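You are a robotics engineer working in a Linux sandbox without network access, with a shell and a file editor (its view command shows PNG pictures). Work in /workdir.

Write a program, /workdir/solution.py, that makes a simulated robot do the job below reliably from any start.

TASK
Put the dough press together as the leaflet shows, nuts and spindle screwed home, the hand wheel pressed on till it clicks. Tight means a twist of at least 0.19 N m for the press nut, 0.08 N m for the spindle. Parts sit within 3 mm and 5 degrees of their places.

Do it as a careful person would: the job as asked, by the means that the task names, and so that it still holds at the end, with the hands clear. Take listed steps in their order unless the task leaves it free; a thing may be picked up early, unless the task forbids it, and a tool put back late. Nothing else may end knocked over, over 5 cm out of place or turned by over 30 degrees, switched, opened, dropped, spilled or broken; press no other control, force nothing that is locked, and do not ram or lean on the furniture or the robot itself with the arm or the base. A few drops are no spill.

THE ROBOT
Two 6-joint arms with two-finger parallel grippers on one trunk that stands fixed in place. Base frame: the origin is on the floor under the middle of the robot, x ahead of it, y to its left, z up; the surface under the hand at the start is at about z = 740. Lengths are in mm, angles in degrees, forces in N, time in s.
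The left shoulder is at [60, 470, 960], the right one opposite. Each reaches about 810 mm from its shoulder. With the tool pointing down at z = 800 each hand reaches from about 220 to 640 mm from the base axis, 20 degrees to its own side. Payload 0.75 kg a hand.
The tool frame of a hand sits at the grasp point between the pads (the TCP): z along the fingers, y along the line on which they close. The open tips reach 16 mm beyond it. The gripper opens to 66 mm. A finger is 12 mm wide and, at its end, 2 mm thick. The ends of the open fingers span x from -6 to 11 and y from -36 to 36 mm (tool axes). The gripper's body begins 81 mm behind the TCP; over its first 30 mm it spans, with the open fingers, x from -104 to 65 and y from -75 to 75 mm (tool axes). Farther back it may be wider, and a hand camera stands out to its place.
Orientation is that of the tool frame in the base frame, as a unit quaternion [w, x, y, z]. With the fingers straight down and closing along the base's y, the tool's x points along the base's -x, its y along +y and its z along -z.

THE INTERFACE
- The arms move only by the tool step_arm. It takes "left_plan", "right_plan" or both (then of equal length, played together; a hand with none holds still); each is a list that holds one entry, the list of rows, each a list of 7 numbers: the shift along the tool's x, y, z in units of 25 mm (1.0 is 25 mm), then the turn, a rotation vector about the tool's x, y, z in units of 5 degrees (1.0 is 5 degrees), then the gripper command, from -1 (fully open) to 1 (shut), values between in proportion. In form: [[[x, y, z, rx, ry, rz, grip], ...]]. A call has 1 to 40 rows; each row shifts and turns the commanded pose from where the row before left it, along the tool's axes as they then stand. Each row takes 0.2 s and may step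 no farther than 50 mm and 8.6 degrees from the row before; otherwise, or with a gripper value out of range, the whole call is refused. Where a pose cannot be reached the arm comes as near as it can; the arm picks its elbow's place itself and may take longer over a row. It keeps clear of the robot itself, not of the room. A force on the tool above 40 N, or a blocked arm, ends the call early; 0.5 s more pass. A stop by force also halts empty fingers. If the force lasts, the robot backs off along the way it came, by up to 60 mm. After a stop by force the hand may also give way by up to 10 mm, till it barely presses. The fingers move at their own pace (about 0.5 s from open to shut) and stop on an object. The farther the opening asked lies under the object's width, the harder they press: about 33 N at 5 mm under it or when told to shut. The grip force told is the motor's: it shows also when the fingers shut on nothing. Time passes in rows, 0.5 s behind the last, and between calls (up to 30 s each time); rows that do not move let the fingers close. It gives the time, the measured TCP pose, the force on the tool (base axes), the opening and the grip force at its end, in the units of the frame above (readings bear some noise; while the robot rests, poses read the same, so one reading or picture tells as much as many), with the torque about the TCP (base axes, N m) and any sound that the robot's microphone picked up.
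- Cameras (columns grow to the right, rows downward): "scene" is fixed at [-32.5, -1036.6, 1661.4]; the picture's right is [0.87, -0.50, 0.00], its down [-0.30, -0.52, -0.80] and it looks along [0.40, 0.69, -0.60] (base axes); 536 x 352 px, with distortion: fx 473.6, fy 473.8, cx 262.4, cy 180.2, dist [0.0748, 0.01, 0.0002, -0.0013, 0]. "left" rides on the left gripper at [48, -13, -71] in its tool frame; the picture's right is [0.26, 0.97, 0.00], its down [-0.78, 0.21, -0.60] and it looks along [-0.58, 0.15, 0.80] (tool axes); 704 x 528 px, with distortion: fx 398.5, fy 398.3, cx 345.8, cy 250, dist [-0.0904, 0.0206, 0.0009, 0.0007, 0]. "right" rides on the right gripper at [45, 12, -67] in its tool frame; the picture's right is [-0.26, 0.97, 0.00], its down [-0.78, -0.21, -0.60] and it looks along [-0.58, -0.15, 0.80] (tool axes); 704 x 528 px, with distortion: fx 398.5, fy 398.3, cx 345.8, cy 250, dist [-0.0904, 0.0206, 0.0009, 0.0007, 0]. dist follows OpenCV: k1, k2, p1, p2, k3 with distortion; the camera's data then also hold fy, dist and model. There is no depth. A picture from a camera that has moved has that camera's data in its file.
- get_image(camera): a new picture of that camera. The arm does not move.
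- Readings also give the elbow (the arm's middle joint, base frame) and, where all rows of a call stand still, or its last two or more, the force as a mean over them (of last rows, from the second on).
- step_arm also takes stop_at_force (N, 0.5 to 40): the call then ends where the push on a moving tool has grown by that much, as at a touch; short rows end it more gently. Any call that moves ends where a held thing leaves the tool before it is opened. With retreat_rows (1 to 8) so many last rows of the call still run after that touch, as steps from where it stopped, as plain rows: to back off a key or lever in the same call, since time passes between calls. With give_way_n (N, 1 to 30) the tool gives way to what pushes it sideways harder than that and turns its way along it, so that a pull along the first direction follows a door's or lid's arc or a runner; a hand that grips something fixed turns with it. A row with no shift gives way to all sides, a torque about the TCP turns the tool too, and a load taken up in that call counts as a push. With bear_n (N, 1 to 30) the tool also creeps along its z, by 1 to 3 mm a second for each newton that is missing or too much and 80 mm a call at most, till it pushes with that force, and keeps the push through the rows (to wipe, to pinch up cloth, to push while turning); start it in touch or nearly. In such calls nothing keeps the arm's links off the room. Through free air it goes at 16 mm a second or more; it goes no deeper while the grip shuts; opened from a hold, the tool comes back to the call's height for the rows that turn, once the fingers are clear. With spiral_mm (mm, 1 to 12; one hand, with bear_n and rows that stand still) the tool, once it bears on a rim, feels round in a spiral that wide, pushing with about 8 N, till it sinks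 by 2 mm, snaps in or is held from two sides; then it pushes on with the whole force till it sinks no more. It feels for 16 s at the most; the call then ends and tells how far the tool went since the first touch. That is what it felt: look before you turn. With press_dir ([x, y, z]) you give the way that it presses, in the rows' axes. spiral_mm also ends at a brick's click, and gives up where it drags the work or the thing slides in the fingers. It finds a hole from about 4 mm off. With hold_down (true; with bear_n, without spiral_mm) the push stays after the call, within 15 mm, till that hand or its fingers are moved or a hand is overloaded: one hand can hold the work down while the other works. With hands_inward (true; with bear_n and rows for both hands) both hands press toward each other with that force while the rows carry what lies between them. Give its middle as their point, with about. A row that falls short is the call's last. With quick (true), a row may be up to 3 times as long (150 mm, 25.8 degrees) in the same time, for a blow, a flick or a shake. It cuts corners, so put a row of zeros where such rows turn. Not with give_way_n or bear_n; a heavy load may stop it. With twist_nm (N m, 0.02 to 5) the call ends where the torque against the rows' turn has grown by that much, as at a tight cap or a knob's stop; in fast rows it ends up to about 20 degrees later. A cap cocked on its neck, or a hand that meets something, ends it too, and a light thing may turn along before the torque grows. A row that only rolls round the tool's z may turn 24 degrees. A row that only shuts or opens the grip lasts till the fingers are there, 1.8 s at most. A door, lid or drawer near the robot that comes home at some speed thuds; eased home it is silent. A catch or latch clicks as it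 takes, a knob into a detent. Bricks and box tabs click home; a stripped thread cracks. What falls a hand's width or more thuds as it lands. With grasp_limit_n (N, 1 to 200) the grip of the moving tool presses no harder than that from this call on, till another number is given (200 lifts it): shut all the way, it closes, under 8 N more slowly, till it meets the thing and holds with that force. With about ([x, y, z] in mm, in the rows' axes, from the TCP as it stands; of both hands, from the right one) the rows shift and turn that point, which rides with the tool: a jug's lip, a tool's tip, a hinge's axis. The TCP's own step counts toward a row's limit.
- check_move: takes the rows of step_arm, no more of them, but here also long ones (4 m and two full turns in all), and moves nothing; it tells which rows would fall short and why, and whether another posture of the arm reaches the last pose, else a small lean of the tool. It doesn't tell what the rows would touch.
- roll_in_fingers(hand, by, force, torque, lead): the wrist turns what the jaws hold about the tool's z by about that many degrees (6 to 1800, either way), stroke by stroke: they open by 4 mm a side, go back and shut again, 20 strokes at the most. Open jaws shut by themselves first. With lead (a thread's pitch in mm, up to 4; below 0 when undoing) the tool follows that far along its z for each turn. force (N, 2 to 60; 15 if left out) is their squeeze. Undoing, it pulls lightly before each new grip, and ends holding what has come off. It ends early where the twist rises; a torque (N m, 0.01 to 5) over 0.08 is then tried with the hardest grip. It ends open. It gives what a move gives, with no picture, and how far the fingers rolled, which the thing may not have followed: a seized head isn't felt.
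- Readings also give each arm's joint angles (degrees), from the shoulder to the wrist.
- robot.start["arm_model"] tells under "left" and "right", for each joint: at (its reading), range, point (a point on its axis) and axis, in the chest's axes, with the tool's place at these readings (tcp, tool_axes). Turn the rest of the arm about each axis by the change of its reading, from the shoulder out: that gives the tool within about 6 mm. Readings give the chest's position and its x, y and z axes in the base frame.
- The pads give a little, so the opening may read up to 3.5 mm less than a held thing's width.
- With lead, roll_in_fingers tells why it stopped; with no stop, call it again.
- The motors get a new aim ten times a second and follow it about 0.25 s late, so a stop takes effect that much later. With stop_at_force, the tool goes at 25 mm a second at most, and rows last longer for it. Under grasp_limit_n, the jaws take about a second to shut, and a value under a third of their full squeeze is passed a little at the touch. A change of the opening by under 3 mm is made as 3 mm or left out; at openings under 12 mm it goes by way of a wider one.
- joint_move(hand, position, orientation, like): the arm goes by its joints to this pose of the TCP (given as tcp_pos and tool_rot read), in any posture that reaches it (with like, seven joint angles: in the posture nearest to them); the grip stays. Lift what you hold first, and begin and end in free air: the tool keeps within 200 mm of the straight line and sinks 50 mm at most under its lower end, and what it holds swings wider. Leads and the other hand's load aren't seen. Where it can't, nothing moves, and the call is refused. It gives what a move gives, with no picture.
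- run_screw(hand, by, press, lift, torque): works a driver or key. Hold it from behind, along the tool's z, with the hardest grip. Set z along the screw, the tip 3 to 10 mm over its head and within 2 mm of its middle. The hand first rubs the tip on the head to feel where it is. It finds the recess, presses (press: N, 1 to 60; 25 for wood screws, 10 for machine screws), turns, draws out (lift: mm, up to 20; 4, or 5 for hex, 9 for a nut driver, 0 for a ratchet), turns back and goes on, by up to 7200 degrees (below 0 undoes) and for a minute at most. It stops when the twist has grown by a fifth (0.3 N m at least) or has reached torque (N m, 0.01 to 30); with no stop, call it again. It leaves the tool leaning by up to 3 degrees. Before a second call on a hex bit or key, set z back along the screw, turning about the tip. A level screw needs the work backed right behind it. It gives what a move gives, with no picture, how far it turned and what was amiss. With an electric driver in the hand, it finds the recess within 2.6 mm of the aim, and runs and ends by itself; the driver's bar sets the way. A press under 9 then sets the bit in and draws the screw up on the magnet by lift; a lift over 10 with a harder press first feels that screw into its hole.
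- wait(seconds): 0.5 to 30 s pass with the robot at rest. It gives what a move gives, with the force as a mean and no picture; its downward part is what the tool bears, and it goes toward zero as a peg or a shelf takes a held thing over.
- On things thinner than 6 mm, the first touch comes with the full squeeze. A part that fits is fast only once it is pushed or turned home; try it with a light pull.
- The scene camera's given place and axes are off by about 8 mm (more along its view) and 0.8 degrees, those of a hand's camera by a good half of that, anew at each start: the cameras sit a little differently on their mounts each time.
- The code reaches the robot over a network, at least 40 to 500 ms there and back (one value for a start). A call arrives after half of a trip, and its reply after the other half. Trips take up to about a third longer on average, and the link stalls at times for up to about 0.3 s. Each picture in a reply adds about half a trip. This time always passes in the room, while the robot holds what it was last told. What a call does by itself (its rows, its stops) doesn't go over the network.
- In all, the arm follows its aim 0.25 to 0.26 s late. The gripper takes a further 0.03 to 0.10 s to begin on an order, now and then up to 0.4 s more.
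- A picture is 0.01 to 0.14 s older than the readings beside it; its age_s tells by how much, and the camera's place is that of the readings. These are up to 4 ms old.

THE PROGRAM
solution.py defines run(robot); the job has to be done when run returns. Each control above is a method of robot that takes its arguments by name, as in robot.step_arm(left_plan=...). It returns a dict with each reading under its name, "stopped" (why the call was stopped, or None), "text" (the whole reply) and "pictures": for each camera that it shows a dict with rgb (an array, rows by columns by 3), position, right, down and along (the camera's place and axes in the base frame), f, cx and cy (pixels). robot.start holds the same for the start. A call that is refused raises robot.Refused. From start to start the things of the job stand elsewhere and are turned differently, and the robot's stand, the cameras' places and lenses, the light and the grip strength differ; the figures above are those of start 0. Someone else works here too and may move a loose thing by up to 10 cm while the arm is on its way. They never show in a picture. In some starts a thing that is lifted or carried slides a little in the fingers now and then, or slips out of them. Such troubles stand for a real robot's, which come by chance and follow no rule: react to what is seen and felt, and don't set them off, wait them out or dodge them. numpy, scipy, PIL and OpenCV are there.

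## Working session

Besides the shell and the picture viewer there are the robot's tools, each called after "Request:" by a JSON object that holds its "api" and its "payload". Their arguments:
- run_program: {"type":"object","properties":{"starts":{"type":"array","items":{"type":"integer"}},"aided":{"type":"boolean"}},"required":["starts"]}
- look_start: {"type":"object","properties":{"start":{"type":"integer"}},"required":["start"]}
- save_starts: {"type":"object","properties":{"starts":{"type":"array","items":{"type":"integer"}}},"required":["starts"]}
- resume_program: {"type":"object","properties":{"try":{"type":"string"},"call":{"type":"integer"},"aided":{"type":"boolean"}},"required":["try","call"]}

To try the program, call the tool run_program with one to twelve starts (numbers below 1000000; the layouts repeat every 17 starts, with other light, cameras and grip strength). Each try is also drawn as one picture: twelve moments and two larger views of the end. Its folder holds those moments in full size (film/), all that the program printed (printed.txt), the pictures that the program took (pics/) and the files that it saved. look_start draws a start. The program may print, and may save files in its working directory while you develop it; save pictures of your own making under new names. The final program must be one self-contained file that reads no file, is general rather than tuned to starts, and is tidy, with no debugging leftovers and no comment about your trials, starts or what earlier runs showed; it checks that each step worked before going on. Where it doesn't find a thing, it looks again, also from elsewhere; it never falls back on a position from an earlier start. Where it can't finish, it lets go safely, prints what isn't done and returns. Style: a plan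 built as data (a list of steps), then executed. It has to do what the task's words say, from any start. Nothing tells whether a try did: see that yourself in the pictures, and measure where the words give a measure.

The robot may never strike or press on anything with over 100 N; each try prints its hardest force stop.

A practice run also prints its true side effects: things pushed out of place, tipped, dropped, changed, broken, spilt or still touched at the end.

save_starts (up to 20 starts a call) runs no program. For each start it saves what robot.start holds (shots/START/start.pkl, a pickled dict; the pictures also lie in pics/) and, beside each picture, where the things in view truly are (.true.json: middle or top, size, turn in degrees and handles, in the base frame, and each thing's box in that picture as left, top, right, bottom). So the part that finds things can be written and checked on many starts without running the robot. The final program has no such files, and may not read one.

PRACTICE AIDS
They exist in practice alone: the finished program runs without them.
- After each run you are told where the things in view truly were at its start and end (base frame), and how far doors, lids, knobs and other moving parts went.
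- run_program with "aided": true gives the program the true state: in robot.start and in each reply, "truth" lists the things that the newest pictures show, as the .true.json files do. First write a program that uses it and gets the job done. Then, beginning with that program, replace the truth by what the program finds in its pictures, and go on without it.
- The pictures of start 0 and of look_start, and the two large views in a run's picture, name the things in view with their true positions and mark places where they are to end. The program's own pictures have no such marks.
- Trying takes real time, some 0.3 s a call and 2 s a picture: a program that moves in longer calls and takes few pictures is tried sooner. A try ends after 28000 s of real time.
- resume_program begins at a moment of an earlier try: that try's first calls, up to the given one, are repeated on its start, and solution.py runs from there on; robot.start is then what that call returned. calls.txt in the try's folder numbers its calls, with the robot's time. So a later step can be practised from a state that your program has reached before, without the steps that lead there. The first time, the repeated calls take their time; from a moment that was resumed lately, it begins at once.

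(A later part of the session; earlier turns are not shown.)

```bash
cd /workdir; cat src/10_math.py src/20_shapes.py src/30_view.py
```

```text
"""Puts the dough press together as its leaflet shows.

Lengths are in mm and angles in degrees; poses are 4 x 4 matrices.  Things are found by fitting their
edges in the hand cameras' pictures, and the same fits teach the program how far each arm's readings are off.
"""
from collections import namedtuple
from functools import cached_property
from itertools import islice

import cv2
import numpy as np

cv2.setNumThreads(1)
norm = np.linalg.norm


# ---------------------------------------------------------------- poses

def turn(axis, angle):
    """Rotation about the x (0), y (1) or z (2) axis; angle may be an array."""
    c, s = np.cos(np.radians(angle)), np.sin(np.radians(angle))
    i, j = (axis + 1) % 3, (axis + 2) % 3
    R = np.zeros(np.shape(angle) + (3, 3))
    R[..., axis, axis], R[..., i, i], R[..., j, j], R[..., i, j], R[..., j, i] = 1, c, c, -s, s
    return R


def Rx(angle):
    return turn(0, angle)


def Ry(angle):
    return turn(1, angle)


def Rz(angle):
    return turn(2, angle)


def frame(R=np.eye(3), p=(0, 0, 0)):
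    T = np.zeros(max(np.shape(R)[:-2], np.shape(p)[:-1], key=len) + (4, 4))
    T[..., :3, :3], T[..., :3, 3], T[..., 3, 3] = R, p, 1
    return T


def shift(x=0, y=0, z=0):
    return frame(p=(x, y, z))


def inv(T):
    R = np.swapaxes(T[..., :3, :3], -1, -2)
    return frame(R, -(R @ T[..., :3, 3:])[..., 0])


def apply(T, P):
    if T.ndim == 2:
        return np.asarray(P, float) @ T[:3, :3].T + T[:3, 3]
    return np.asarray(P, float) @ np.swapaxes(T[..., :3, :3], -1, -2) + T[..., None, :3, 3]


def nudge(x):
    """The pose made of the shift x[:3] and the rotation vector x[3:], for one x or many."""
    x = np.asarray(x, float)
    if x.ndim == 1:
        return frame(cv2.Rodrigues(np.radians(x[3:]))[0], x[:3])
    K, half = np.cross(np.eye(3), np.radians(x[:, None, 3:])), norm(x[:, 3:], axis=1)[:, None, None] / 360
    return frame(np.eye(3) + np.sinc(2 * half) * K + np.sinc(half) ** 2 / 2 * K @ K, x[:, :3])


def rotvec(R):
    v = np.array([R[2, 1] - R[1, 2], R[0, 2] - R[2, 0], R[1, 0] - R[0, 1]]) / 2
    angle = np.arctan2(norm(v), (np.trace(R) - 1) / 2)
    if angle > 3:
        return np.degrees(cv2.Rodrigues(np.ascontiguousarray(R))[0][:, 0])
    return np.degrees(v / np.sinc(angle / np.pi))


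def between(A, B):
    """The nudge that leads from pose A to pose B, in A's axes."""
    D = inv(A) @ B
    return np.r_[D[:3, 3], rotvec(D[:3, :3])]


def heading(v):
    v = np.asarray(v, float)
    return np.degrees(np.arctan2(v[..., 1], v[..., 0]))


def wrap(angle, period=360):
    return (angle + period / 2) % period - period / 2


def lean(T):
    return np.degrees(np.arccos(np.clip(T[..., 2, 2], -1, 1)))


def from_quaternion(q):
    v = np.asarray(q[1:], float)
    return cv2.Rodrigues(2 * np.arctan2(norm(v), q[0]) * v / max(norm(v), 1e-12))[0]


def to_quaternion(R):
    v = np.radians(rotvec(R))
    return [float(np.cos(norm(v) / 2))] + (v / 2 * np.sinc(norm(v) / 2 / np.pi)).tolist()


# ---------------------------------------------------------------- the arms' geometry

TABLE, TRAY_FLOOR = 740.0, 744.0
SIDE = {'left': 1, 'right': -1}
SHOULDER = {hand: np.array([60, 470 * side, 960.0]) for hand, side in SIDE.items()}
UPPER_ARM, FOREARM, HAND = np.array([59.55, 0, 300]), 300.0, 199.7
JOINT_MIN = np.array([-170, -98, 27, -120, 14, -171])
JOINT_MAX = np.array([170, 66, 168, 120, 122, 171])
DOWN = np.diag([-1.0, 1, -1])


def forward(hand, q, elbow=False):
    """The tool's pose at the joint angles q (one set or many)."""
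    q, s = np.asarray(q, float), -SIDE[hand]
    waist = Rz(s * q[..., 0])
    middle = SHOULDER[hand] + waist @ Ry(q[..., 1]) @ UPPER_ARM
    fore = waist @ Ry(q[..., 1] + q[..., 2])
    R = fore @ Rz(s * q[..., 3]) @ Ry(q[..., 4]) @ Rz(s * q[..., 5])
    T = frame(R, middle + fore[..., 2] * FOREARM + R[..., 2] * HAND)
    return (T, middle) if elbow else T


def inverse(hand, T):
    """The joint angles for one tool pose or many; beyond reach they are those of the stretched arm."""
    s, upper = -SIDE[hand], norm(UPPER_ARM)
    bend = np.degrees(np.arctan2(UPPER_ARM[0], UPPER_ARM[2]))
    w = T[..., :3, 3] - T[..., :3, 2] * HAND - SHOULDER[hand]
    d = np.maximum(norm(w, axis=-1), 10)
    at_shoulder = np.degrees(np.arccos(np.clip((upper ** 2 + d * d - FOREARM ** 2) / (2 * upper * d), -1, 1)))
    at_elbow = np.degrees(np.arccos(np.clip((d * d - upper ** 2 - FOREARM ** 2) / (2 * upper * FOREARM), -1, 1)))
    q1 = np.degrees(np.arctan2(np.hypot(w[..., 0], w[..., 1]), w[..., 2])) - at_shoulder - bend
    q2 = at_elbow + bend
    M = np.swapaxes(Rz(heading(w)) @ Ry(q1 + q2), -1, -2) @ T[..., :3, :3]
    roll = heading(np.stack([-M[..., 2, 0], M[..., 2, 1]], -1))
    return np.stack([s * heading(w), q1, q2, s * heading(M[..., :2, 2]), lean(M), s * roll], -1)


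def slack(q):
    """How many degrees the joints have left to their nearest limit."""
    return np.minimum(q - JOINT_MIN, JOINT_MAX - q).min(-1)


def pointing(hand, p, pitch=0, roll=0):
    """A tool pose at p that leans outward from the hand's shoulder by pitch."""
    p = np.asarray(p, float)
    return frame(Rz(heading(p - SHOULDER[hand])) @ Ry(-np.asarray(pitch, float)) @ DOWN @ Rz(roll), p)


# ---------------------------------------------------------------- shapes

class Tube:
    """An upright tube.  edges tells which of its lines show: T and B its outer top and bottom,
    t and b the inner ones, S its sides."""

    def __init__(self, r, z0, z1, edges, hole=0, at=(0, 0), count=48):
        self.r, self.z0, self.z1, self.edges, self.hole, self.count = r, z0, z1, edges, hole, count
        self.at = np.array(at, float)

    def lines(self):
        a = (np.arange(self.count) + 0.5) * 2 * np.pi / self.count
        out, along = np.c_[np.cos(a), np.sin(a), 0 * a], np.c_[-np.sin(a), np.cos(a), 0 * a]
        for key, r, z in (('T', self.r, self.z1), ('B', self.r, self.z0), ('t', self.hole, self.z1),
                          ('b', self.hole, self.z0)):
            if key in self.edges:
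                yield out * r + [*self.at, z], along * r * 2 * np.pi / self.count

    def sides(self, eye):
        if 'S' in self.edges:
            d, n = eye[:2] - self.at, int(np.clip((self.z1 - self.z0) / 2.5, 3, 24))
            step = np.tile([0, 0, (self.z1 - self.z0) / n], (n, 1))
            for side in (-1, 1):
                a = np.arctan2(d[1], d[0]) + side * np.arccos(self.r / max(np.hypot(*d), self.r))
                foot = [self.at[0] + self.r * np.cos(a), self.at[1] + self.r * np.sin(a), self.z0]
                yield foot + step * (np.arange(n) + 0.5)[:, None], step

    def crossed(self, P, D, grow):
        """What share of the stretches from P to P + D lies in the solid."""
        za, zb = (self.z0 - grow - P[:, 2]) / D[:, 2], (self.z1 + grow - P[:, 2]) / D[:, 2]
        lo, hi = np.maximum(np.minimum(za, zb), 0), np.minimum(np.maximum(za, zb), 1)
        o = P[:, :2] - self.at
        a, b, c = (D[:, :2] ** 2).sum(1), (o * D[:, :2]).sum(1), (o * o).sum(1)

        def within(r):
            root = np.sqrt(np.maximum(b * b - a * (c - r * r), 0))
            return np.maximum(np.minimum(hi, (root - b) / a) - np.maximum(lo, (-root - b) / a), 0)
        return within(self.r + grow) - (within(self.hole - grow) if self.hole else 0)

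    def distance(self, P):
        r = np.hypot(P[..., 0] - self.at[0], P[..., 1] - self.at[1])
        across = np.maximum(r - self.r, self.hole - r) if self.hole else r - self.r
        return combine(across, np.maximum(self.z0 - P[..., 2], P[..., 2] - self.z1))


class Star(Tube):
    """A tube with eight lobes that reach from r out to tips."""

    def __init__(self, r, tips, z0, z1):
        super().__init__(r, z0, z1, '', count=64)
        self.tips = tips

    def lines(self):
        a = np.arange(self.count + 1) * 2 * np.pi / self.count
        r = self.tips - (self.tips - self.r) * np.sin(np.clip((abs(wrap(a, np.pi / 4)) * 8 / np.pi - 0.2) / 0.8, 0, 1) * np.pi / 2)
        for z in (self.z0, self.z1):
            P = np.c_[r * np.cos(a), r * np.sin(a), 0 * a + z]
            yield (P[1:] + P[:-1]) / 2, P[1:] - P[:-1]

    def distance(self, P):
        return combine(np.hypot(P[..., 0], P[..., 1]) - self.tips, np.maximum(self.z0 - P[..., 2], P[..., 2] - self.z1))


class Box:
    """An upright box.  edges: T and B its top and bottom lines along the axes in along, S its upright ones."""

    def __init__(self, lo, hi, edges='', along=(0, 1), step=5, trim=1):
        self.lo, self.hi = np.minimum(lo, hi).astype(float), np.maximum(lo, hi).astype(float)
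        self.edges, self.along, self.step, self.trim = edges, along, step, trim

    def lines(self):
        for axis in (*self.along, 2):
            u, v = [k for k in range(3) if k != axis]
            length = self.hi[axis] - self.lo[axis] - 2 * self.trim
            n = max(3, int(length / self.step))
            step = np.tile(np.eye(3)[axis] * length / n, (n, 1))
            for a in (self.lo, self.hi):
                for b, key in ((self.lo, 'B'), (self.hi, 'T')):
                    if (key if axis < 2 else 'S') in self.edges:
                        first = np.zeros(3)
                        first[[axis, u, v]] = self.lo[axis] + self.trim, a[u], b[v]
                        yield first + step * (np.arange(n) + 0.5)[:, None], step

    def sides(self, eye):
        return ()

    def crossed(self, P, D, grow):
        a, b = (self.lo - grow - P) / D, (self.hi + grow - P) / D
        return np.maximum(np.minimum(np.maximum(a, b).min(1), 1) - np.maximum(np.minimum(a, b).max(1), 0), 0)

    def distance(self, P):
        d = np.maximum(self.lo - P, P - self.hi)
        return combine(combine(d[..., 0], d[..., 1]), d[..., 2])


class Wire:
    """Straight lines that hide nothing."""

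    def __init__(self, ends, count=14):
        self.ends, self.count = np.array(ends, float), count

    def lines(self):
        for a, b in self.ends:
            yield a + np.linspace(0.08, 0.92, self.count)[:, None] * (b - a), np.tile((b - a) / self.count, (self.count, 1))

    def sides(self, eye):
        return ()

    def crossed(self, P, D, grow):
        return np.zeros(len(P))


def combine(a, b):
    """The signed distance to what two slabs share, from the signed distances to each."""
    return np.hypot(np.maximum(a, 0), np.maximum(b, 0)) + np.minimum(np.maximum(a, b), 0)


class Shape:
    """Solids in one frame whose origin is the middle of the thing's foot."""

    def __init__(self, radius, height, *solids, finish=None, period=0, rests=(0,)):
        """period: the turn after which it looks the same (0 if round); rests: the tilts at which it can lie."""
        self.radius, self.height, self.solids = radius, height, solids
        self.finish, self.period, self.rests = finish, period, rests
        self.lines = [line for solid in solids for line in solid.lines()]
        self.rim = np.vstack([line[0] for line in self.lines])

    @cached_property
    def cloud(self):
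        P = np.random.default_rng(0).uniform(-1, 1, (30000, 3)) * (np.ptp(self.rim, axis=0) / 2 + 6) + (0, 0, self.height / 2)
        return P, self.distance(P)

    @cached_property
    def core(self):
        return self.cloud[0][self.cloud[1] < -0.7][:70]

    @cached_property
    def shell(self):
        return self.cloud[0][abs(self.cloud[1] - 3) < 0.8][:300]

    def resting(self, tilt, yaw, spots, floor):
        """Its pose when it lies on the floor with its middle over each of the spots."""
        T = frame(Rz(yaw) @ Ry(tilt)) @ shift(z=-self.height / 2)
        spots = np.asarray(spots, float)
        return frame(p=np.concatenate([spots, 0 * spots[..., :1] + floor - apply(T, self.rim)[:, 2].min()], -1)) @ T

    def outline(self, eye):
        """Points on the edges that may show from the eye, and the stretch of edge that each stands for."""
        lines = self.lines + [line for solid in self.solids for line in solid.sides(eye)]
        return np.vstack([line[0] for line in lines]), np.vstack([line[1] for line in lines])

    def hides(self, P, eye, grow):
        D = eye - P
        D[abs(D) < 1e-6] = 1e-6
        return sum(solid.crossed(P, D, grow) for solid in self.solids) > 1e-5

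    def distance(self, P):
        return np.min([solid.distance(P) for solid in self.solids], 0)


PLATE, POST_X, POST_Y, POST_TOP, STUD_TOP, RING_Y = 11.8, 50.1, 30.5, 142.3, 166.0, -41.8
RING_FLOOR, RING_TOP, CRADLE_TOP = 14.0, 17.6, 58.8
LEDGE, DIE_BODY, DIE_TOP, YOKE_BAR, YOKE_TOP = 54.8, 11.0, 16.0, 11.5, 19.7
SPINDLE_FOOT, COLLAR_FOOT, COLLAR_TOP, SPINDLE_TOP = 135.7, 30.0, 42.0, 54.0


def stand_solids():
    solids = [Box((-75, -80, 0), (75, 80, PLATE), 'TB', step=6, trim=9),
              Tube(31.1, RING_FLOOR, RING_TOP, 'Ttb', 26.6, (0, RING_Y)), Tube(31.1, PLATE, RING_FLOOR, 'B', at=(0, RING_Y)),
              Tube(33.2, LEDGE, CRADLE_TOP, 'Ttb', 26.55, (0, POST_Y)), Tube(33.2, 48.9, LEDGE, 'Btb', 19.8, (0, POST_Y))]
    for s in (-1, 1):
        solids += [Tube(7, PLATE, POST_TOP, 'TSB', at=(s * POST_X, POST_Y), count=16),
                   Tube(2.9, POST_TOP, STUD_TOP, 'TS', at=(s * POST_X, POST_Y), count=8),
                   Box((s * 32, POST_Y - 7.4, 48.9), (s * POST_X, POST_Y + 7.4, LEDGE), 'TB', (0,), 3, 2.7)]
    return solids


def yoke_solids(y=0, z=0):
    return [Box((-63, y - 13, z), (63, y + 13, z + YOKE_BAR), 'TBS', step=3),
            Tube(12, z + YOKE_BAR, z + YOKE_TOP, 'TBt', 6.4, (0, y), 32)]


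RIMS = [Box((-140, s * 121, 4), (140, s * 125, 14), 'T', (0,), 8, 14) for s in (-1, 1)]
RIMS += [Box((s * 136, -125, 4), (s * 140, 125, 14), 'T', (1,), 8, 14) for s in (-1, 1)]
TRAY = Shape(188, 14, Box((-140, -125, 0), (140, 125, 4), 'B', step=8, trim=14), *RIMS, finish='blue', period=180)
TRAY_RIM = Shape(188, 14, *RIMS)


def die_shape(finish):
    return Shape(26, DIE_TOP, Tube(26, 0, DIE_BODY, 'TBS'), Tube(21.6, DIE_BODY, 14.5, 'TB'), Tube(20, 14.5, DIE_TOP, 'T'),
                 finish=finish, rests=(0, 180))


STAND, YOKED_STAND = Shape(110, STUD_TOP, *stand_solids()), Shape(110, STUD_TOP, *stand_solids(), *yoke_solids(POST_Y, POST_TOP))
NOODLE_DIE, RIBBON_DIE = die_shape('gold'), die_shape('black')
BARREL = Shape(25.5, 58, Tube(25.5, 0, 58, 'TBStb', 21.7), rests=(0, 90))
PISTON = Shape(21.5, 64, Tube(21.5, 0, 10, 'TBS'), Tube(8, 10, 62.7, 'S'), Tube(7, 62.7, 64, 'T', count=24),
               finish='white', rests=(0, 104))
YOKE = Shape(64, YOKE_TOP, *yoke_solids(), *[Tube(3.5, YOKE_BAR - 0.1, YOKE_BAR, 'T', at=(s * POST_X, 0), count=12) for s in (-1, 1)],
             finish='red', period=180)
NUT = Shape(13, 15, Tube(12.7, 5, 15, 'TBSt', 3.25, count=32), Tube(7, 0, 5, 'B', count=16), finish='gold', rests=(0, 90))
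SPINDLE = Shape(11, SPINDLE_TOP, Tube(11, COLLAR_FOOT, COLLAR_TOP, 'TBS', count=32), Tube(5.8, 0, COLLAR_FOOT, 'BS', count=16),
                Tube(5, COLLAR_TOP, 53, 'S'), Tube(4.2, 53, SPINDLE_TOP, 'T', count=16), finish='steel', rests=(80, 0))
WHEEL = Shape(26, 16, Star(22.2, 26.2, 0, 13), Tube(15, 13, 13.1, 'T', count=32), Tube(12, 13, 16, 'T', count=32),
              finish='black', period=45, rests=(0, 180))
SOCKET = Shape(13, 20, Tube(12, 0, 20, 'TBSt', 6.6, count=32))

# A finger's sections, in the tool's frame: z, x from and to, y from and to (beyond the opening).
FINGER = np.array([(15.5, -1.1, 8.6, 0, 2), (0, -6.5, 11.6, 0, 8.5), (-20, -13.5, 15.8, 2, 17), (-40, -21, 22, 4, 24),
                   (-55, -26, 26, 5, 26), (-70, -20, 20, 5, 26)])
FULL_OPENING = 66.0


def finger_outline(opening):
    """The fingers' edges that the hand's camera sees against the room."""
    edges = [((8.61, 0, 14.4), (-1.11, 0, 14.4)), ((8.61, 1.92, 14.4), (14.57, 14.7, -15)), ((-1.11, 0, 14.4), (-16.68, 4.27, -30))]
    return Shape(50, 15, Wire([[(x, side * (opening / 2 + y), z) for x, y, z in edge] for edge in edges for side in (-1, 1)]))


def hand_balls(hand, opening):
    """Balls (x, y, z, radius) in the tool's frame that stand for the fingers, the gripper and the wrist."""
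    balls = []
    for z in (15, 11, 5, -3, -14, -28, -44, -60):
        x0, x1, y0, y1 = (np.interp(-z, -FINGER[:, 0], FINGER[:, k]) for k in range(1, 5))
        r = (y1 - y0) / 2
        for x in np.linspace(x0 + 0.6 * r, x1 - 0.6 * r, 3):
            balls += [(x, side * (opening / 2 + y0 + r), z, r) for side in (-1, 1)]
    balls += [(-2, y, -88, 21) for y in np.linspace(-60, 60, 7)]
    camera = -13 * SIDE[hand]
    return np.array(balls + [(52, camera, -80, 17), (32, camera / 2, -87, 11), (-16, 0, -100, 28), (-58, 0, -125, 25),
                             (-91, 0, -117, 30), (0, 0, -125, 36), (0, 0, -160, 40), (0, 0, -200, 40)])


# ---------------------------------------------------------------- pictures

Edges = namedtuple('Edges', 'points pixels normals weights')
Match = namedtuple('Match', 'pose quality seen information')


def sample(image, pixels):
    where = pixels.reshape(len(pixels), -1, 2).astype(np.float32)
    found = cv2.remap(image, where, None, cv2.INTER_LINEAR, borderMode=cv2.BORDER_REPLICATE)
    return found.reshape(*pixels.shape[:-1], -1)


def ramp(x, zero, one):
    return np.clip((x - zero) / (one - zero), 0, 1)


class View:
    """One picture with its lens.  Poses that go in and out of its methods are in the camera's frame."""

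    def __init__(self, picture):
        self.rgb = np.ascontiguousarray(picture['rgb'])
        self.lens = [float(k) for k in (picture['f'], picture.get('fy', picture['f']), picture['cx'], picture['cy'],
                                        *picture.get('dist', np.zeros(5)))]
        u, _, v = np.linalg.svd(np.c_[picture['right'], picture['down'], picture['along']])
        self.told = frame(u @ v, picture['position'])
        self.tone = cv2.GaussianBlur(np.log(self.rgb.astype(np.float32) + 20), (0, 0), 0.7)
        self.white = max(np.percentile(self.rgb[::4, ::4, 1], 90), 60)
        self.free = np.zeros(self.rgb.shape[:2], bool)
        self.free[5:-5, 5:-5] = True

    def project(self, P):
        depth = np.maximum(P[..., 2], 1e-3)
        x, y = P[..., 0] / depth, P[..., 1] / depth
        fx, fy, cx, cy, k1, k2, p1, p2, k3 = self.lens
        r2 = np.minimum(x * x + y * y, 3)
        gain = 1 + r2 * (k1 + r2 * (k2 + r2 * k3)) + 2 * (p1 * y + p2 * x)
        return np.stack([(x * gain + p2 * r2) * fx + cx, (y * gain + p1 * r2) * fy + cy], -1)

    def cells(self, pixels):
        """Row and column of each pixel, and whether the picture shows the room there."""
        rows, columns = (np.clip(pixels[..., 1 - k] + 0.5, 0, self.free.shape[k] - 1).astype(np.int32) for k in (0, 1))
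        return rows, columns, self.free[rows, columns]

    def mask_fingers(self, tool, opening):
        mask = np.zeros(self.free.shape, np.uint8)
        for side in (-1, 1):
            corners = [(x, side * (opening / 2 + y), s[0]) for s in FINGER[:5] for x in s[1:3] for y in s[3:]]
            P = apply(tool, corners)
            P[:, 2] = np.maximum(P[:, 2], 8)
            cv2.fillConvexPoly(mask, cv2.convexHull(self.project(P).astype(np.int32)), 1)
        self.free &= cv2.dilate(mask, np.ones((5, 5))) == 0

    def edges(self, shape, T, others=(), masked=True):
        """Where the shape's edges would show at the pose T, with others (shape, pose) in the way."""
        eye = inv(T)[:3, 3]
        points, steps = shape.outline(eye)
        P = apply(T, points)
        pixels = self.project(P)
        ok = (P[:, 2] > 15) & (self.cells(pixels)[2] | (not masked))
        ok[ok] = ~shape.hides(points[ok], eye, -0.15)
        for other, pose in others:
            back = inv(pose)
            ok[ok] = ~other.hides(apply(back, P[ok]), back[:3, 3], -0.15)
        along = self.project(apply(T, points[ok] + 0.1 * steps[ok])) - pixels[ok]
        length = np.maximum(norm(along, axis=1), 1e-9)
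        return Edges(points[ok], pixels[ok], np.c_[along[:, 1], -along[:, 0]] / length[:, None], np.minimum(length * 2.5, 1))

    def crossings(self, pixels, normals, reach):
        """How far along each normal the likeliest edge lies, and how strong it is."""
        s = np.arange(-reach - 1.5, reach + 1.6, 0.5)
        line = pixels[:, None] + s[:, None] * normals[:, None]
        beside = np.c_[-normals[:, 1], normals[:, 0]][:, None]
        profile = sum(sample(self.tone, line + k * beside) for k in (-1.5, 0, 1.5)) / 3
        slope = np.sqrt(((profile[:, 2:] - profile[:, :-2]) ** 2).mean(2))
        before, here, after, s = slope[:, :-2], slope[:, 1:-1], slope[:, 2:], s[2:-2]
        score = ((here >= before) & (here > after) & (here > 0.012)) * here / (here + 0.06)
        score = score * np.exp(-0.5 * (s / (0.6 * reach + 0.3)) ** 2)
        best = np.arange(len(pixels)), score.argmax(1)
        fine = 0.25 * (before - after)[best] / np.minimum((before - 2 * here + after)[best], -1e-9)
        return np.where(score[best] > 0, s[best[1]] + fine, 0), np.where(score[best] > 0, here[best], 0)

    def fit(self, shape, T, doubt, others=(), reaches=(8, 6, 4, 3, 2, 2), prior=None):
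        """Moves the shape from T onto the picture's edges; doubt is the covariance of the prior pose."""
        prior, hold = T if prior is None else prior, np.linalg.inv(doubt)
        for reach in reaches:
            e = self.edges(shape, T, others)
            if len(e.points) < 8:
                return Match(T, 0, 0, np.zeros((6, 6)))
            offset, strength = self.crossings(e.pixels, e.normals, reach)
            aim = e.pixels + offset[:, None] * e.normals
            J = ((self.project(apply(T @ PROBES, e.points)) - e.pixels) * e.normals).sum(2).T / PROBE
            trust = e.weights * strength / (strength + 0.06) / (0.6 + 0.35 * reach) ** 2
            for width in (1, 0.7, 0.5, 0.5, None):
                miss = ((aim - self.project(apply(T, e.points))) * e.normals).sum(1)
                weighted = J.T * trust / (1 + (miss / (width or 0.5) / (0.45 * reach + 0.2)) ** 2)
                if width:
                    T = T @ nudge(np.linalg.solve(weighted @ J + hold, weighted @ miss - hold @ between(prior, T)))
        met = np.minimum(strength / 0.04, 1) * np.exp(-0.5 * (miss / 0.8) ** 2)
        return Match(T, float(met @ e.weights / (e.weights.sum() + 4)), float(e.weights.sum()), weighted @ J)

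    @cached_property
    def edge_map(self):
        """For eight directions, how far each pixel is from an edge that runs that way, and how dense such edges lie."""
        smooth = cv2.GaussianBlur(np.log(self.rgb + np.float32(0.6 * self.white)), (0, 0), 1.1)
        gx, gy = cv2.Sobel(smooth, cv2.CV_32F, 1, 0) / 8, cv2.Sobel(smooth, cv2.CV_32F, 0, 1) / 8
        xx, yy, xy = (cv2.transform(g, np.full((1, 3), 1 / 3)) for g in (gx * gx, gy * gy, gx * gy))
        angle, size = 0.5 * np.arctan2(2 * xy, xx - yy), np.sqrt(xx + yy) * 2e4
        least = max(140, 3 * np.median(size[::4, ::4]))
        thin = cv2.Canny((size * np.cos(angle)).astype(np.int16), (size * np.sin(angle)).astype(np.int16), least, 2 * least,
                         L2gradient=True)
        where, layers = np.nonzero((thin > 0) & self.free), np.zeros((8, *thin.shape), np.uint8)
        for k in range(8):
            layers[k][where] = abs(wrap(angle[where] - k * np.pi / 8, np.pi)) < 0.3
        return (np.stack([cv2.distanceTransform(1 - layer, cv2.DIST_L2, 3) for layer in layers]),
                np.stack([cv2.boxFilter(layer, cv2.CV_32F, (41, 41)) for layer in layers]))

    def lookup(self, points, poses):
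        """The cells of the points at each of the poses."""
        P = poses[:, :3].astype(np.float32) @ np.c_[points, np.ones(len(points))].T.astype(np.float32)
        return self.cells(self.project(np.moveaxis(P, 1, 2)))

    @cached_property
    def paints(self):
        """How much each pixel looks like each of the things' finishes."""
        r, g, b = cv2.split(np.log(cv2.GaussianBlur(self.rgb.astype(np.float32), (0, 0), 0.8) / np.float32(self.white) + 0.06))
        light, red, yellow, blue = (r + g + b) / 3, r - g, (r + g) / 2 - b, b - r
        grain = cv2.dilate(light, np.ones((5, 5))) - cv2.erode(light, np.ones((5, 5)))
        return {'gold': ramp(yellow, 0.45, 0.75) * ramp(red, 0.65, 0.45), 'red': ramp(red, 0.35, 0.6), 'blue': ramp(blue, 0.3, 0.55),
                'black': ramp(light, -0.6, -0.9) * ramp(abs(blue), 0.45, 0.25),
                'white': ramp(light, -0.8, -0.45) * ramp(abs(yellow), 0.45, 0.3),
                'steel': ramp(blue, 0.6, 0.3) * ramp(red, 0.3, 0.1) * np.maximum(ramp(light, -0.3, -0.55), ramp(grain, 0.15, 0.35))}

    def painted(self, shape, T, poses, others=()):
        """At each of the poses, the share of the shape that has its finish, and the share of its surroundings."""
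        eye, shares = inv(T)[:3, 3], []
        around = shape.shell[~shape.hides(shape.shell * 1.5 - eye / 2, eye, 1)]
        for points in (shape.core, around):
            for other, pose in others:
                points = points[~other.hides(apply(inv(pose) @ T, points), inv(pose)[:3, 3], 0)]
            rows, columns, free = self.lookup(points[:70], poses)
            shares.append((self.paints[shape.finish][rows, columns] * free).sum(1) / (free.sum(1) + 3))
        return shares

    def scan(self, shape, T, poses, width, others=(), most=70):
        """How well the shape meets the picture at each of the poses, which all look much like T."""
        e = self.edges(shape, T, others, masked=False)
        if len(e.points) < 12:
            return np.zeros(len(poses))
        sums = np.cumsum(e.weights)
        some = np.searchsorted(sums, np.linspace(0, sums[-1], most, endpoint=False))
        rows, columns, free = self.lookup(e.points[some], poses)
        cell = np.round(heading(e.normals[some]) / 22.5).astype(int) % 8 * self.free.size + rows * self.free.shape[1] + columns
        far, dense = (layers.take(cell) for layers in self.edge_map)
        near = np.exp(-0.5 * np.minimum(far / width, 6) ** 2) - 0.8 * (1 - np.exp(-2.5 * width * dense))
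        score = (near * free).sum(1) / (free.sum(1) + 0.15 * most)
        if shape.finish:
            inside, outside = self.painted(shape, T, poses, others)
            score += inside - 0.7 * outside
        return score

    def locate(self, shape, T, doubt, others=(), start=None):
        """Like fit, but first feels its way through all that the doubt leaves open."""
        dice, middle, cloud = np.random.default_rng(0), np.zeros(6) if start is None else between(T, start), doubt * 2
        points, hold = shape.lines[0][0][::4], np.linalg.inv(doubt)
        for _ in range(4 * (start is None)):
            draws = dice.multivariate_normal(middle, cloud, 900)
            poses = T @ nudge(draws)
            blur = np.sqrt(self.project(apply(poses[:60], points)).var(0).sum(1).mean())
            if blur < 3:
                break
            score = self.scan(shape, T @ nudge(middle), poses, float(np.clip(blur / 5, 1.5, 6)), others)
            best = draws[np.argsort(score - 0.004 * (draws @ hold * draws).sum(1))[-20:]]
            middle, cloud = best[-6:].mean(0), 1.5 * np.cov(best.T) + 0.1 * cloud
        return self.fit(shape, T @ nudge(middle), doubt, others, prior=T)


PROBE = 0.01
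PROBES = nudge(PROBE * np.eye(6))


def spread(*sigmas):
    return np.diag(np.square(np.concatenate([np.atleast_1d(s) for s in sigmas])).astype(float))


def carry(T):
    """Turns a small nudge of a frame into the same motion of the frame that lies at T in it."""
    R, (x, y, z) = T[:3, :3].T, np.radians(T[:3, 3])
    return np.block([[R, R @ np.array([[0, z, -y], [-z, 0, x], [y, -x, 0]])], [np.zeros((3, 3)), R]])


def grid(*axes):
    return np.stack(np.meshgrid(*axes, indexing='ij'), -1).reshape(-1, len(axes))
```

```bash
cd /workdir; cat src/40_arm.py src/50_gauge.py src/55_things.py
```

```text
# ---------------------------------------------------------------- one arm

STIFFNESS = np.array([43, 265, 227, 10.3, 37, 10.4])  # of the joints, in N m a radian


class Trouble(Exception):
    """A step did not work out."""


class Arm:
    """Moves one arm along joint paths.  The readings are off by self.error: six joint angles, then a nudge of the
    camera on its mount.  Friction leaves each joint behind its command, by self.lag[0] when it last turned
    backward and by self.lag[1] when it last turned forward; the commands make up for that."""

    def __init__(self, robot, hand):
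        self.robot, self.hand, self.error = robot, hand, np.zeros(12)
        self.opening, self.held, self.hold, self.grip, self.clicks = FULL_OPENING, None, None, None, 0
        self.lag = np.array([[0.25, 1.0, 0.45, 0.1, 0.25, 0.2], [-0.2, -0.4, -0.45, -0.3, -0.25, -0.2]])
        self.take(robot.start)
        self.told_mount = inv(forward(hand, self.reading)) @ View(robot.start['pictures'][hand]).told
        self.way, self.command, self.lost = np.zeros(6), self.reading.copy(), True

    def take(self, reply):
        self.reply, self.gap = reply, reply[self.hand + '_finger_gap']
        told = frame(from_quaternion(reply[self.hand + '_tool_rot']), reply[self.hand + '_tcp_pos'])
        self.reading = inverse(self.hand, told)
        self.clicks += any(sound in str(reply.get('heard')) for sound in ('click', 'snap'))
        return reply

    @property
    def q(self):
        return self.reading + self.error[:6]

    @property
    def pose(self):
        return forward(self.hand, self.q)

    @property
    def mount(self):
        return self.told_mount @ nudge(self.error[6:])

    def camera(self, view, error=None):
        error = self.error if error is None else error
        return forward(self.hand, view.reading + error[:6]) @ self.told_mount @ nudge(error[6:])

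    def picture(self, masked=True):
        view = View(self.robot.get_image(camera=self.hand)['pictures'][self.hand])
        view.arm, view.reading = self, inverse(self.hand, view.told @ inv(self.told_mount))
        self.reading = view.reading
        if masked:
            view.mask_fingers(inv(self.mount), self.gap + 2 * (self.opening == 0))
        return view

    def check_hold(self):
        if self.held and self.gap < self.hold.width - 7:
            part, self.held = self.held, None
            part.lose(self.pose[:3, 3])
            raise Trouble('the %s slipped out of the fingers' % part.name)

    def behind(self, way):
        return self.lag.mean(0) + way * (self.lag[1] - self.lag[0]) / 2

    @property
    def aim(self):
        """Where the joints would come to rest in free air."""
        return self.command + self.behind(self.way) + self.error[:6]

    def leverage(self, q, joints=3):
        """How the tool's point moves with each of the first joints."""
        return (forward(self.hand, q + 0.01 * np.eye(6)[:joints])[:, :3, 3] - forward(self.hand, q)[:3, 3]).T / 0.01

    def send(self, commands, **options):
        """Plays one row for each set of joint angles.  False if the arm was stopped."""
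        poses = forward(self.hand, np.vstack([self.command, commands]))
        rows, grip = [], float(np.clip(1 - 2 * self.opening / FULL_OPENING, -1, 1))
        for a, b in zip(poses, poses[1:]):
            step = between(a, b).round(7)
            pieces = int(max(norm(step[:3]) / 48, norm(step[3:]) / 8.4)) + 1 if step[:5].any() else 1 + int(abs(step[5]) / 24)
            part = nudge(step / pieces)[:3, :3].T
            for k in range(pieces):
                ahead = np.linalg.matrix_power(part, k) @ step[:3]
                rows.append((np.r_[ahead / 25, step[3:] / 5] / pieces).tolist() + [grip])
        for first in range(0, len(rows), 40):
            reply = self.take(self.robot.step_arm(**{self.hand + '_plan': [rows[first:first + 40]]}, **options))
            log('    send', len(rows), reply['t'], 'lag', self.reading - commands[-1], extra(reply))  #dbg
            if reply['stopped'] or 'out of reach' in reply['text']:
                self.forget_command()
                self.check_hold()
                return False
        self.command = np.array(commands[-1])
        self.check_hold()
        return True

    def forget_command(self):
        self.command, self.way, self.lost = self.reading.copy(), np.zeros(6), True

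    def regain(self):
        """Gives the arm a command that is known: the pose where it stands."""
        aim = self.reading - self.behind(0)
        T = forward(self.hand, aim)
        try:
            self.take(self.robot.joint_move(hand=self.hand, position=T[:3, 3].tolist(), orientation=to_quaternion(T[:3, :3])))
            log('    regain', self.reading - aim, extra(self.reply))  #dbg
        except self.robot.Refused:
            log('    regain refused')  #dbg
            return
        self.command, self.way, self.lost = aim, np.zeros(6), False

    def follow(self, path, pace=1.0, free=True, **options):
        """Goes through the joint angles of path, easing in and out; pace 1 is about 200 mm a second."""
        path = np.vstack([self.aim, path])
        poses = forward(self.hand, path)
        turns = lean(inv(poses[:-1]) @ poses[1:]) / 7
        moves = norm(np.diff(poses[:, :3, 3], axis=0), axis=1) / 42
        clock = np.r_[0, np.cumsum(np.max([turns, moves, abs(np.diff(path, axis=0)).max(1) / 7.5], 0) / pace + 1e-9)]
        speed = np.ones(int(clock[-1]) + 2 + min(2, int(clock[-1])))
        speed[0], speed[-2:] = 0.5, (0.5, 0.2)
        commands, last = [], path[0]
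        for t in np.cumsum(speed) / speed.sum() * clock[-1]:
            q = np.array([np.interp(t, clock, column) for column in path.T])
            self.way, last = np.clip(self.way + (q - last) / 0.08, -1, 1), q
            commands.append(q - self.error[:6] - self.behind(self.way))
        if not self.send(commands, **options):
            return False
        if free and not self.lost:
            self.learn_lag()
        return True

    def learn_lag(self):
        miss = np.linalg.solve(self.leverage(self.q), self.pose[:3, 3] - forward(self.hand, self.aim)[:3, 3])
        if abs(miss).max() > 2.5:
            self.lost = True
            return
        share = np.clip(1 + np.outer((-1, 1), self.way[:3]), 0, 1)
        self.lag[:, :3] += 0.8 * share * miss
        short = np.maximum(0.2 - (self.lag[0, :3] - self.lag[1, :3]), 0)
        self.lag[:, :3] += (1 - share) * np.outer((1, -1), short)

    def line(self, T, start=None):
        """Joint angles along the straight way to the pose T."""
        start = forward(self.hand, self.aim) if start is None else start
        step = between(start, T)
        shares = np.linspace(0, 1, int(max(norm(step[:3]) / 10, norm(step[3:]) / 4)) + 2)[1:]
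        return np.clip(inverse(self.hand, start @ np.stack([nudge(step * s) for s in shares])), JOINT_MIN - 3, JOINT_MAX + 3)

    def glide(self, T, pace=0.3, **options):
        return self.follow(self.line(T), pace, **options)

    def miss(self, T):
        """How far the tool's point, or the foot of what it holds, is from where it would be at T."""
        return ((T - self.pose) @ (self.grip if self.held else np.eye(4)))[:3, 3]

    def budge(self, step):
        """Shifts the commanded pose, without making up for friction."""
        shares = 1 - np.linspace(1, 0, 5 + int(norm(step) / 4))[1:] ** 1.5
        return self.send(inverse(self.hand, frame(p=np.outer(shares, step)) @ forward(self.hand, self.command)))

    def creep(self, T, rises, within, more=3):
        """Comes down on T by way of the rises above it, and steers by the readings."""
        for k, rise in enumerate([*rises, *[rises[-1]] * more]):
            miss = self.miss(shift(z=rise) @ T)
            log('   creep', rise, miss)  #dbg
            if k >= len(rises) and norm(miss[:2]) < within and miss[2] > -1.5:
                break
            self.budge(np.r_[0.7 * miss[:2], min(0.8 * miss[2], 0)])

    def yielding(self, force):
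        """By how much the joints give under a force at the tool's point."""
        return np.degrees(np.degrees(self.leverage(self.q, 6)).T @ force / 1000 / STIFFNESS)

    def press(self, most):
        """Bears down harder and harder until something clicks."""
        rest, clicks = self.command.copy(), self.clicks
        for force in range(8, most + 1, 4):
            if not self.send(np.linspace(self.command, rest + self.yielding((0, 0, -force)), 4)[1:]):
                return
            log('  press', force, self.pose[:3, 3], self.reply[self.hand + '_contact_force'], extra(self.reply))  #dbg
            if self.clicks > clicks:
                break
        self.send(np.linspace(self.command, rest, 4)[1:])

    def roll(self, angle, step=23.5, **options):
        """Turns the wrist about the tool's z; a positive angle screws in."""
        angles = np.linspace(0, -SIDE[self.hand] * angle, int(np.ceil(abs(angle) / step)) + 1)[1:]
        return self.send(self.command + np.outer(angles, np.eye(6)[5]), **options)

    @property
    def rolled(self):
        return -SIDE[self.hand] * self.command[5]

    @property
    def twist(self):
        """The torque with which the wrist screws in."""
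        return -self.pose[:3, 2] @ self.reply[self.hand + '_wrist_torque']

    def set_opening(self, opening, **options):
        self.opening = opening
        return self.send([self.command] * 3, **options)

    def feel(self, force, width):
        """Bears down and feels round for an opening."""
        self.send([self.command] * 3, bear_n=force, spiral_mm=width, press_dir=(-self.pose[2, :3]).tolist())
        self.forget_command()


# ---------------------------------------------------------------- what the readings are off by

JOINT_DOUBT, MOUNT_DOUBT = (1, 0.45, 0.45, 3, 1.5, 3), (4, 4, 8, 0.5, 0.5, 0.5)
CAMERA_NOISE = spread([0.7] * 3, [0.2] * 3)


def on_table(x, y, yaw):
    return frame(Rz(yaw), np.stack([x, y, 0 * x + TABLE], -1))


class Gauge:
    """A Kalman filter over both arms' errors and the stand's place (x, y, yaw)."""

    def __init__(self, arms):
        self.state = np.zeros(27)
        self.doubt = spread(JOINT_DOUBT, MOUNT_DOUBT, JOINT_DOUBT, MOUNT_DOUBT, [30] * 3)
        self.share = {arm: slice(12 * k, 12 * k + 12) for k, arm in enumerate(arms)}
        for arm in arms:
            arm.error = self.state[self.share[arm]]

    @property
    def stand(self):
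        return on_table(*self.state[24:])

    def move_stand(self, place, sigma):
        self.state[24:] = place
        self.doubt[24:], self.doubt[:, 24:] = 0, 0
        self.doubt[24:, 24:] = spread(sigma, sigma, sigma / 2)

    def slope(self, predict, state):
        T = predict(state)
        return T, np.stack([between(T, predict(state + step)) for step in 0.01 * np.eye(len(state))], 1) / 0.01

    def expect(self, predict, noise):
        T, H = self.slope(predict, self.state)
        return T, H @ self.doubt @ H.T + noise

    def learn(self, predict, noise, match):
        noise, state = noise + 4 * np.linalg.inv(match.information + 1e-4 * np.eye(6)), self.state
        for _ in range(3):
            T, H = self.slope(predict, state)
            gain = self.doubt @ H.T @ np.linalg.inv(H @ self.doubt @ H.T + noise)
            state = self.state + gain @ (between(T, match.pose) + H @ (state - self.state))
        self.state[:] = state
        self.doubt -= gain @ H @ self.doubt

    def see_fingers(self, arm, views):
        """Learns how the camera sits from pictures of the empty fingers, given with their openings."""
        def predict(state):
            return inv(arm.told_mount @ nudge(state[self.share[arm]][6:]))

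        T, noise = predict(self.state), spread([0.08] * 3, [0.03] * 3)
        poses = frame(p=grid(np.arange(-15, 16, 1.5), np.arange(-15, 16, 1.5), np.arange(-27, 28, 3))) @ T
        T = poses[np.argmax(sum(view.scan(finger_outline(gap), T, poses, 5) for view, gap in views))]
        quality = []
        for view, gap in views:
            prior, doubt = self.expect(predict, noise)
            match = view.fit(finger_outline(gap), T, doubt, prior=prior)
            quality.append(match.quality)
            if match.quality > 0.4:
                self.learn(predict, noise, match)
                T = match.pose
        log('fingers', arm.hand, np.array(quality), arm.error[6:])  #dbg
        return np.median(quality) > 0.5

    def stand_model(self, view):
        def predict(state):
            return inv(view.arm.camera(view, state[self.share[view.arm]])) @ on_table(*state[24:])

        into = carry(predict(self.state))
        return predict, into @ CAMERA_NOISE @ into.T

    def loosen(self, sigma):
        """Allows for the stand having been shifted by about sigma."""
        self.doubt[24:, 24:] += spread(sigma, sigma, sigma / 2)

    def see_stand(self, view, shape, others):
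        """The stand's pose in the view, if it shows about where it is thought to be."""
        (predict, noise), kept = self.stand_model(view), self.doubt.copy()
        for sigma, least in ((0, 45), (4, 80), (12, 120)):
            self.loosen(sigma)
            T, doubt = self.expect(predict, noise)
            match = view.locate(shape, T, doubt, [(other, T @ pose) for other, pose in others])
            log('  stand', view.arm.hand, sigma, match.quality, match.seen, between(T, match.pose))  #dbg
            if match.quality > 0.53 and match.seen > least:
                self.learn(predict, noise, match)
                return match
        self.doubt = kept
        return None

    def find_stand(self, view, shape, others, middle, reach):
        """Searches the view for the stand within reach of middle."""
        back, kept = inv(view.arm.camera(view)), (self.state.copy(), self.doubt.copy())
        spots = middle + grid(*[np.arange(-reach, reach + 1, 11.0)] * 2)
        places = np.vstack([np.c_[spots, np.full(len(spots), yaw)] for yaw in range(0, 360, 12)])
        score = np.concatenate([view.scan(shape, back @ on_table(*middle, some[0, 2]), back @ on_table(*some.T), 5, most=60)
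                                for some in np.split(places, 30)])
        found = []
        for _ in range(5):
            place = places[score.argmax()]
            score[(norm(places[:, :2] - place[:2], axis=1) < 25) & (abs(wrap(places[:, 2] - place[2])) < 25)] = -1
            self.move_stand(place, 30)
            T, doubt = self.expect(*self.stand_model(view))
            hiding = [(other, T @ pose) for other, pose in others]
            start = view.locate(shape, T, spread([6] * 3, [3] * 3), hiding).pose
            found.append((view.locate(shape, T, doubt, [(other, start @ pose) for other, pose in others], start), place))
        log('  search', [(round(m.quality, 2), round(m.seen), p.round().tolist()) for m, p in found])  #dbg
        match, place = max(found, key=lambda one: one[0].quality)
        if match.quality < 0.56 or match.seen < 120:
            self.state[:], self.doubt = kept
            return False
        self.move_stand(place, 100)
        self.learn(*self.stand_model(view), match)
        return True


# ---------------------------------------------------------------- the things and how they are found

Sighting = namedtuple('Sighting', 'pose quality paint merit seen')

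# A place for the pads: the part's width there, the height on the part, the point (x, z) of the pads that goes
# to that height, and the tool's tilts and turns against the part's axis that will do.
Hold = namedtuple('Hold', 'width height pad tilts turns', defaults=[np.arange(-40, 41, 5), np.arange(0, 360, 15)])


class Thing:
    def __init__(self, name, shape, hand, *holds, least=0.5):
        self.name, self.shape, self.hand, self.holds, self.least = name, shape, hand, holds, least
        self.pose = self.seat = self.last = None
        self.doubted, self.dropped, self.mistaken = False, False, []

    @property
    def middle(self):
        return apply(self.pose, (0, 0, self.shape.height / 2))

    def lose(self, near):
        self.pose, self.seat, self.last, self.dropped = None, None, near, True

    def believes(self, sighting, paint=0.55):
        return sighting.quality >= self.least and sighting.paint >= paint and sighting.seen >= 22


def parts():
    """The parts of the press, the easiest to tell first."""
    die, wide = Hold(52, 8.5, (3.5, 12)), np.arange(-70, 71, 5)
    return [Thing('noodle die', NOODLE_DIE, 'left', die), Thing('ribbon die', RIBBON_DIE, 'left', die),
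            Thing('piston', PISTON, 'left', Hold(16, 56, (3.5, 8), wide)),
            Thing('barrel', BARREL, 'left', Hold(51, 40, (3, 5), wide), least=0.6),
            Thing('yoke', YOKE, 'right', Hold(26, 7.5, (3.5, 11), turns=np.array([0, 180])), Hold(24, 17, (3.5, 12.5))),
            Thing('hand wheel', WHEEL, 'right', Hold(48, 7.5, (3.5, 11), turns=np.arange(22.5, 360, 45))),
            *[Thing(name, NUT, 'right', Hold(25.4, 9.5, (1.5, 11), np.zeros(1)), Hold(25.4, 9.5, (3.5, 11)))
              for name in ('first nut', 'second nut')],
            Thing('spindle', SPINDLE, 'right', Hold(22, 37, (1.5, 11), np.zeros(1)),
                  Hold(22, 36, (3, 9), wide), Hold(10, 48.5, (3.5, 11), wide), least=0.4)]


def judge(view, shape, match, others):
    inside, outside = (share[0] for share in view.painted(shape, match.pose, match.pose[None], others)) if shape.finish else (1, 0)
    return Sighting(view.arm.camera(view) @ match.pose, match.quality, inside, match.quality + inside - 0.7 * outside, match.seen)


def sight(view, shape, T, sigma, others=(), height=2.5, tilt=0.5):
    """Measures a thing that lies about at the pose T; others (shape, pose) may hide it.  Poses are in the base frame."""
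    back, into = inv(view.arm.camera(view)), carry(frame(T[:3, :3]) @ shift(z=-shape.height / 2))
    doubt = into @ spread(sigma, sigma, height, tilt, tilt, min(1.5 * sigma, 500 / shape.radius)) @ into.T
    others = [(other, back @ pose) for other, pose in others]
    return judge(view, shape, view.locate(shape, back @ T, doubt, others), others)


def agreement(view, shape, T):
    T = inv(view.arm.camera(view)) @ T
    return view.scan(shape, T, T[None], 4)[0]


def search(view, shape, tilt, spots, floor, others=(), yaws=None):
    """Sightings of a thing that lies at this tilt over one of the spots."""
    back = inv(view.arm.camera(view))
    level = apply(shape.resting(tilt, 0, (0, 0), floor), (0, 0, shape.height / 2))[2]
    P = apply(back, np.c_[spots, np.full(len(spots), level)])
    rows, columns, free = view.cells(view.project(P))
    if yaws is None:
        free &= (P[:, 2] > 60) & (P[:, 2] < 620) & (cv2.blur(view.edge_map[1].sum(0), (21, 21))[rows, columns] > 0.01)
        if shape.finish:
            free &= cv2.blur(view.paints[shape.finish], (9, 9))[rows, columns] > 0.35
        period = 360 if tilt % 180 else shape.period
        spots, P, yaws = spots[free], P[free], np.arange(0, period, min(15, 400 / shape.radius)) if period else [0]
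    patch, poses, scores = (spots // max(90, 2 * shape.radius)) @ (1, 100), [], []
    for inside in (patch == k for k in np.unique(patch)):
        width = float(np.clip(900 / P[inside, 2].mean(), 2 + shape.radius / 70, 6))
        for yaw in yaws:
            poses.append(shape.resting(tilt, yaw, spots[inside], floor))
            scores.append(view.scan(shape, back @ poses[-1][inside.sum() // 2], back @ poses[-1], width, most=50))
    if not poses:
        return []
    poses, scores, found = np.concatenate(poses), np.concatenate(scores), []
    middles, floor_score = apply(poses, [(0, 0, shape.height / 2)])[:, 0], max(0.2, 0.55 * scores.max())
    while len(found) < 3 and scores.max() > floor_score:
        best = scores.argmax()
        found.append(sight(view, shape, poses[best], 3 + shape.radius / 70, others))
        scores[norm(middles - middles[best], axis=1) < 15] = 0
    return found
```

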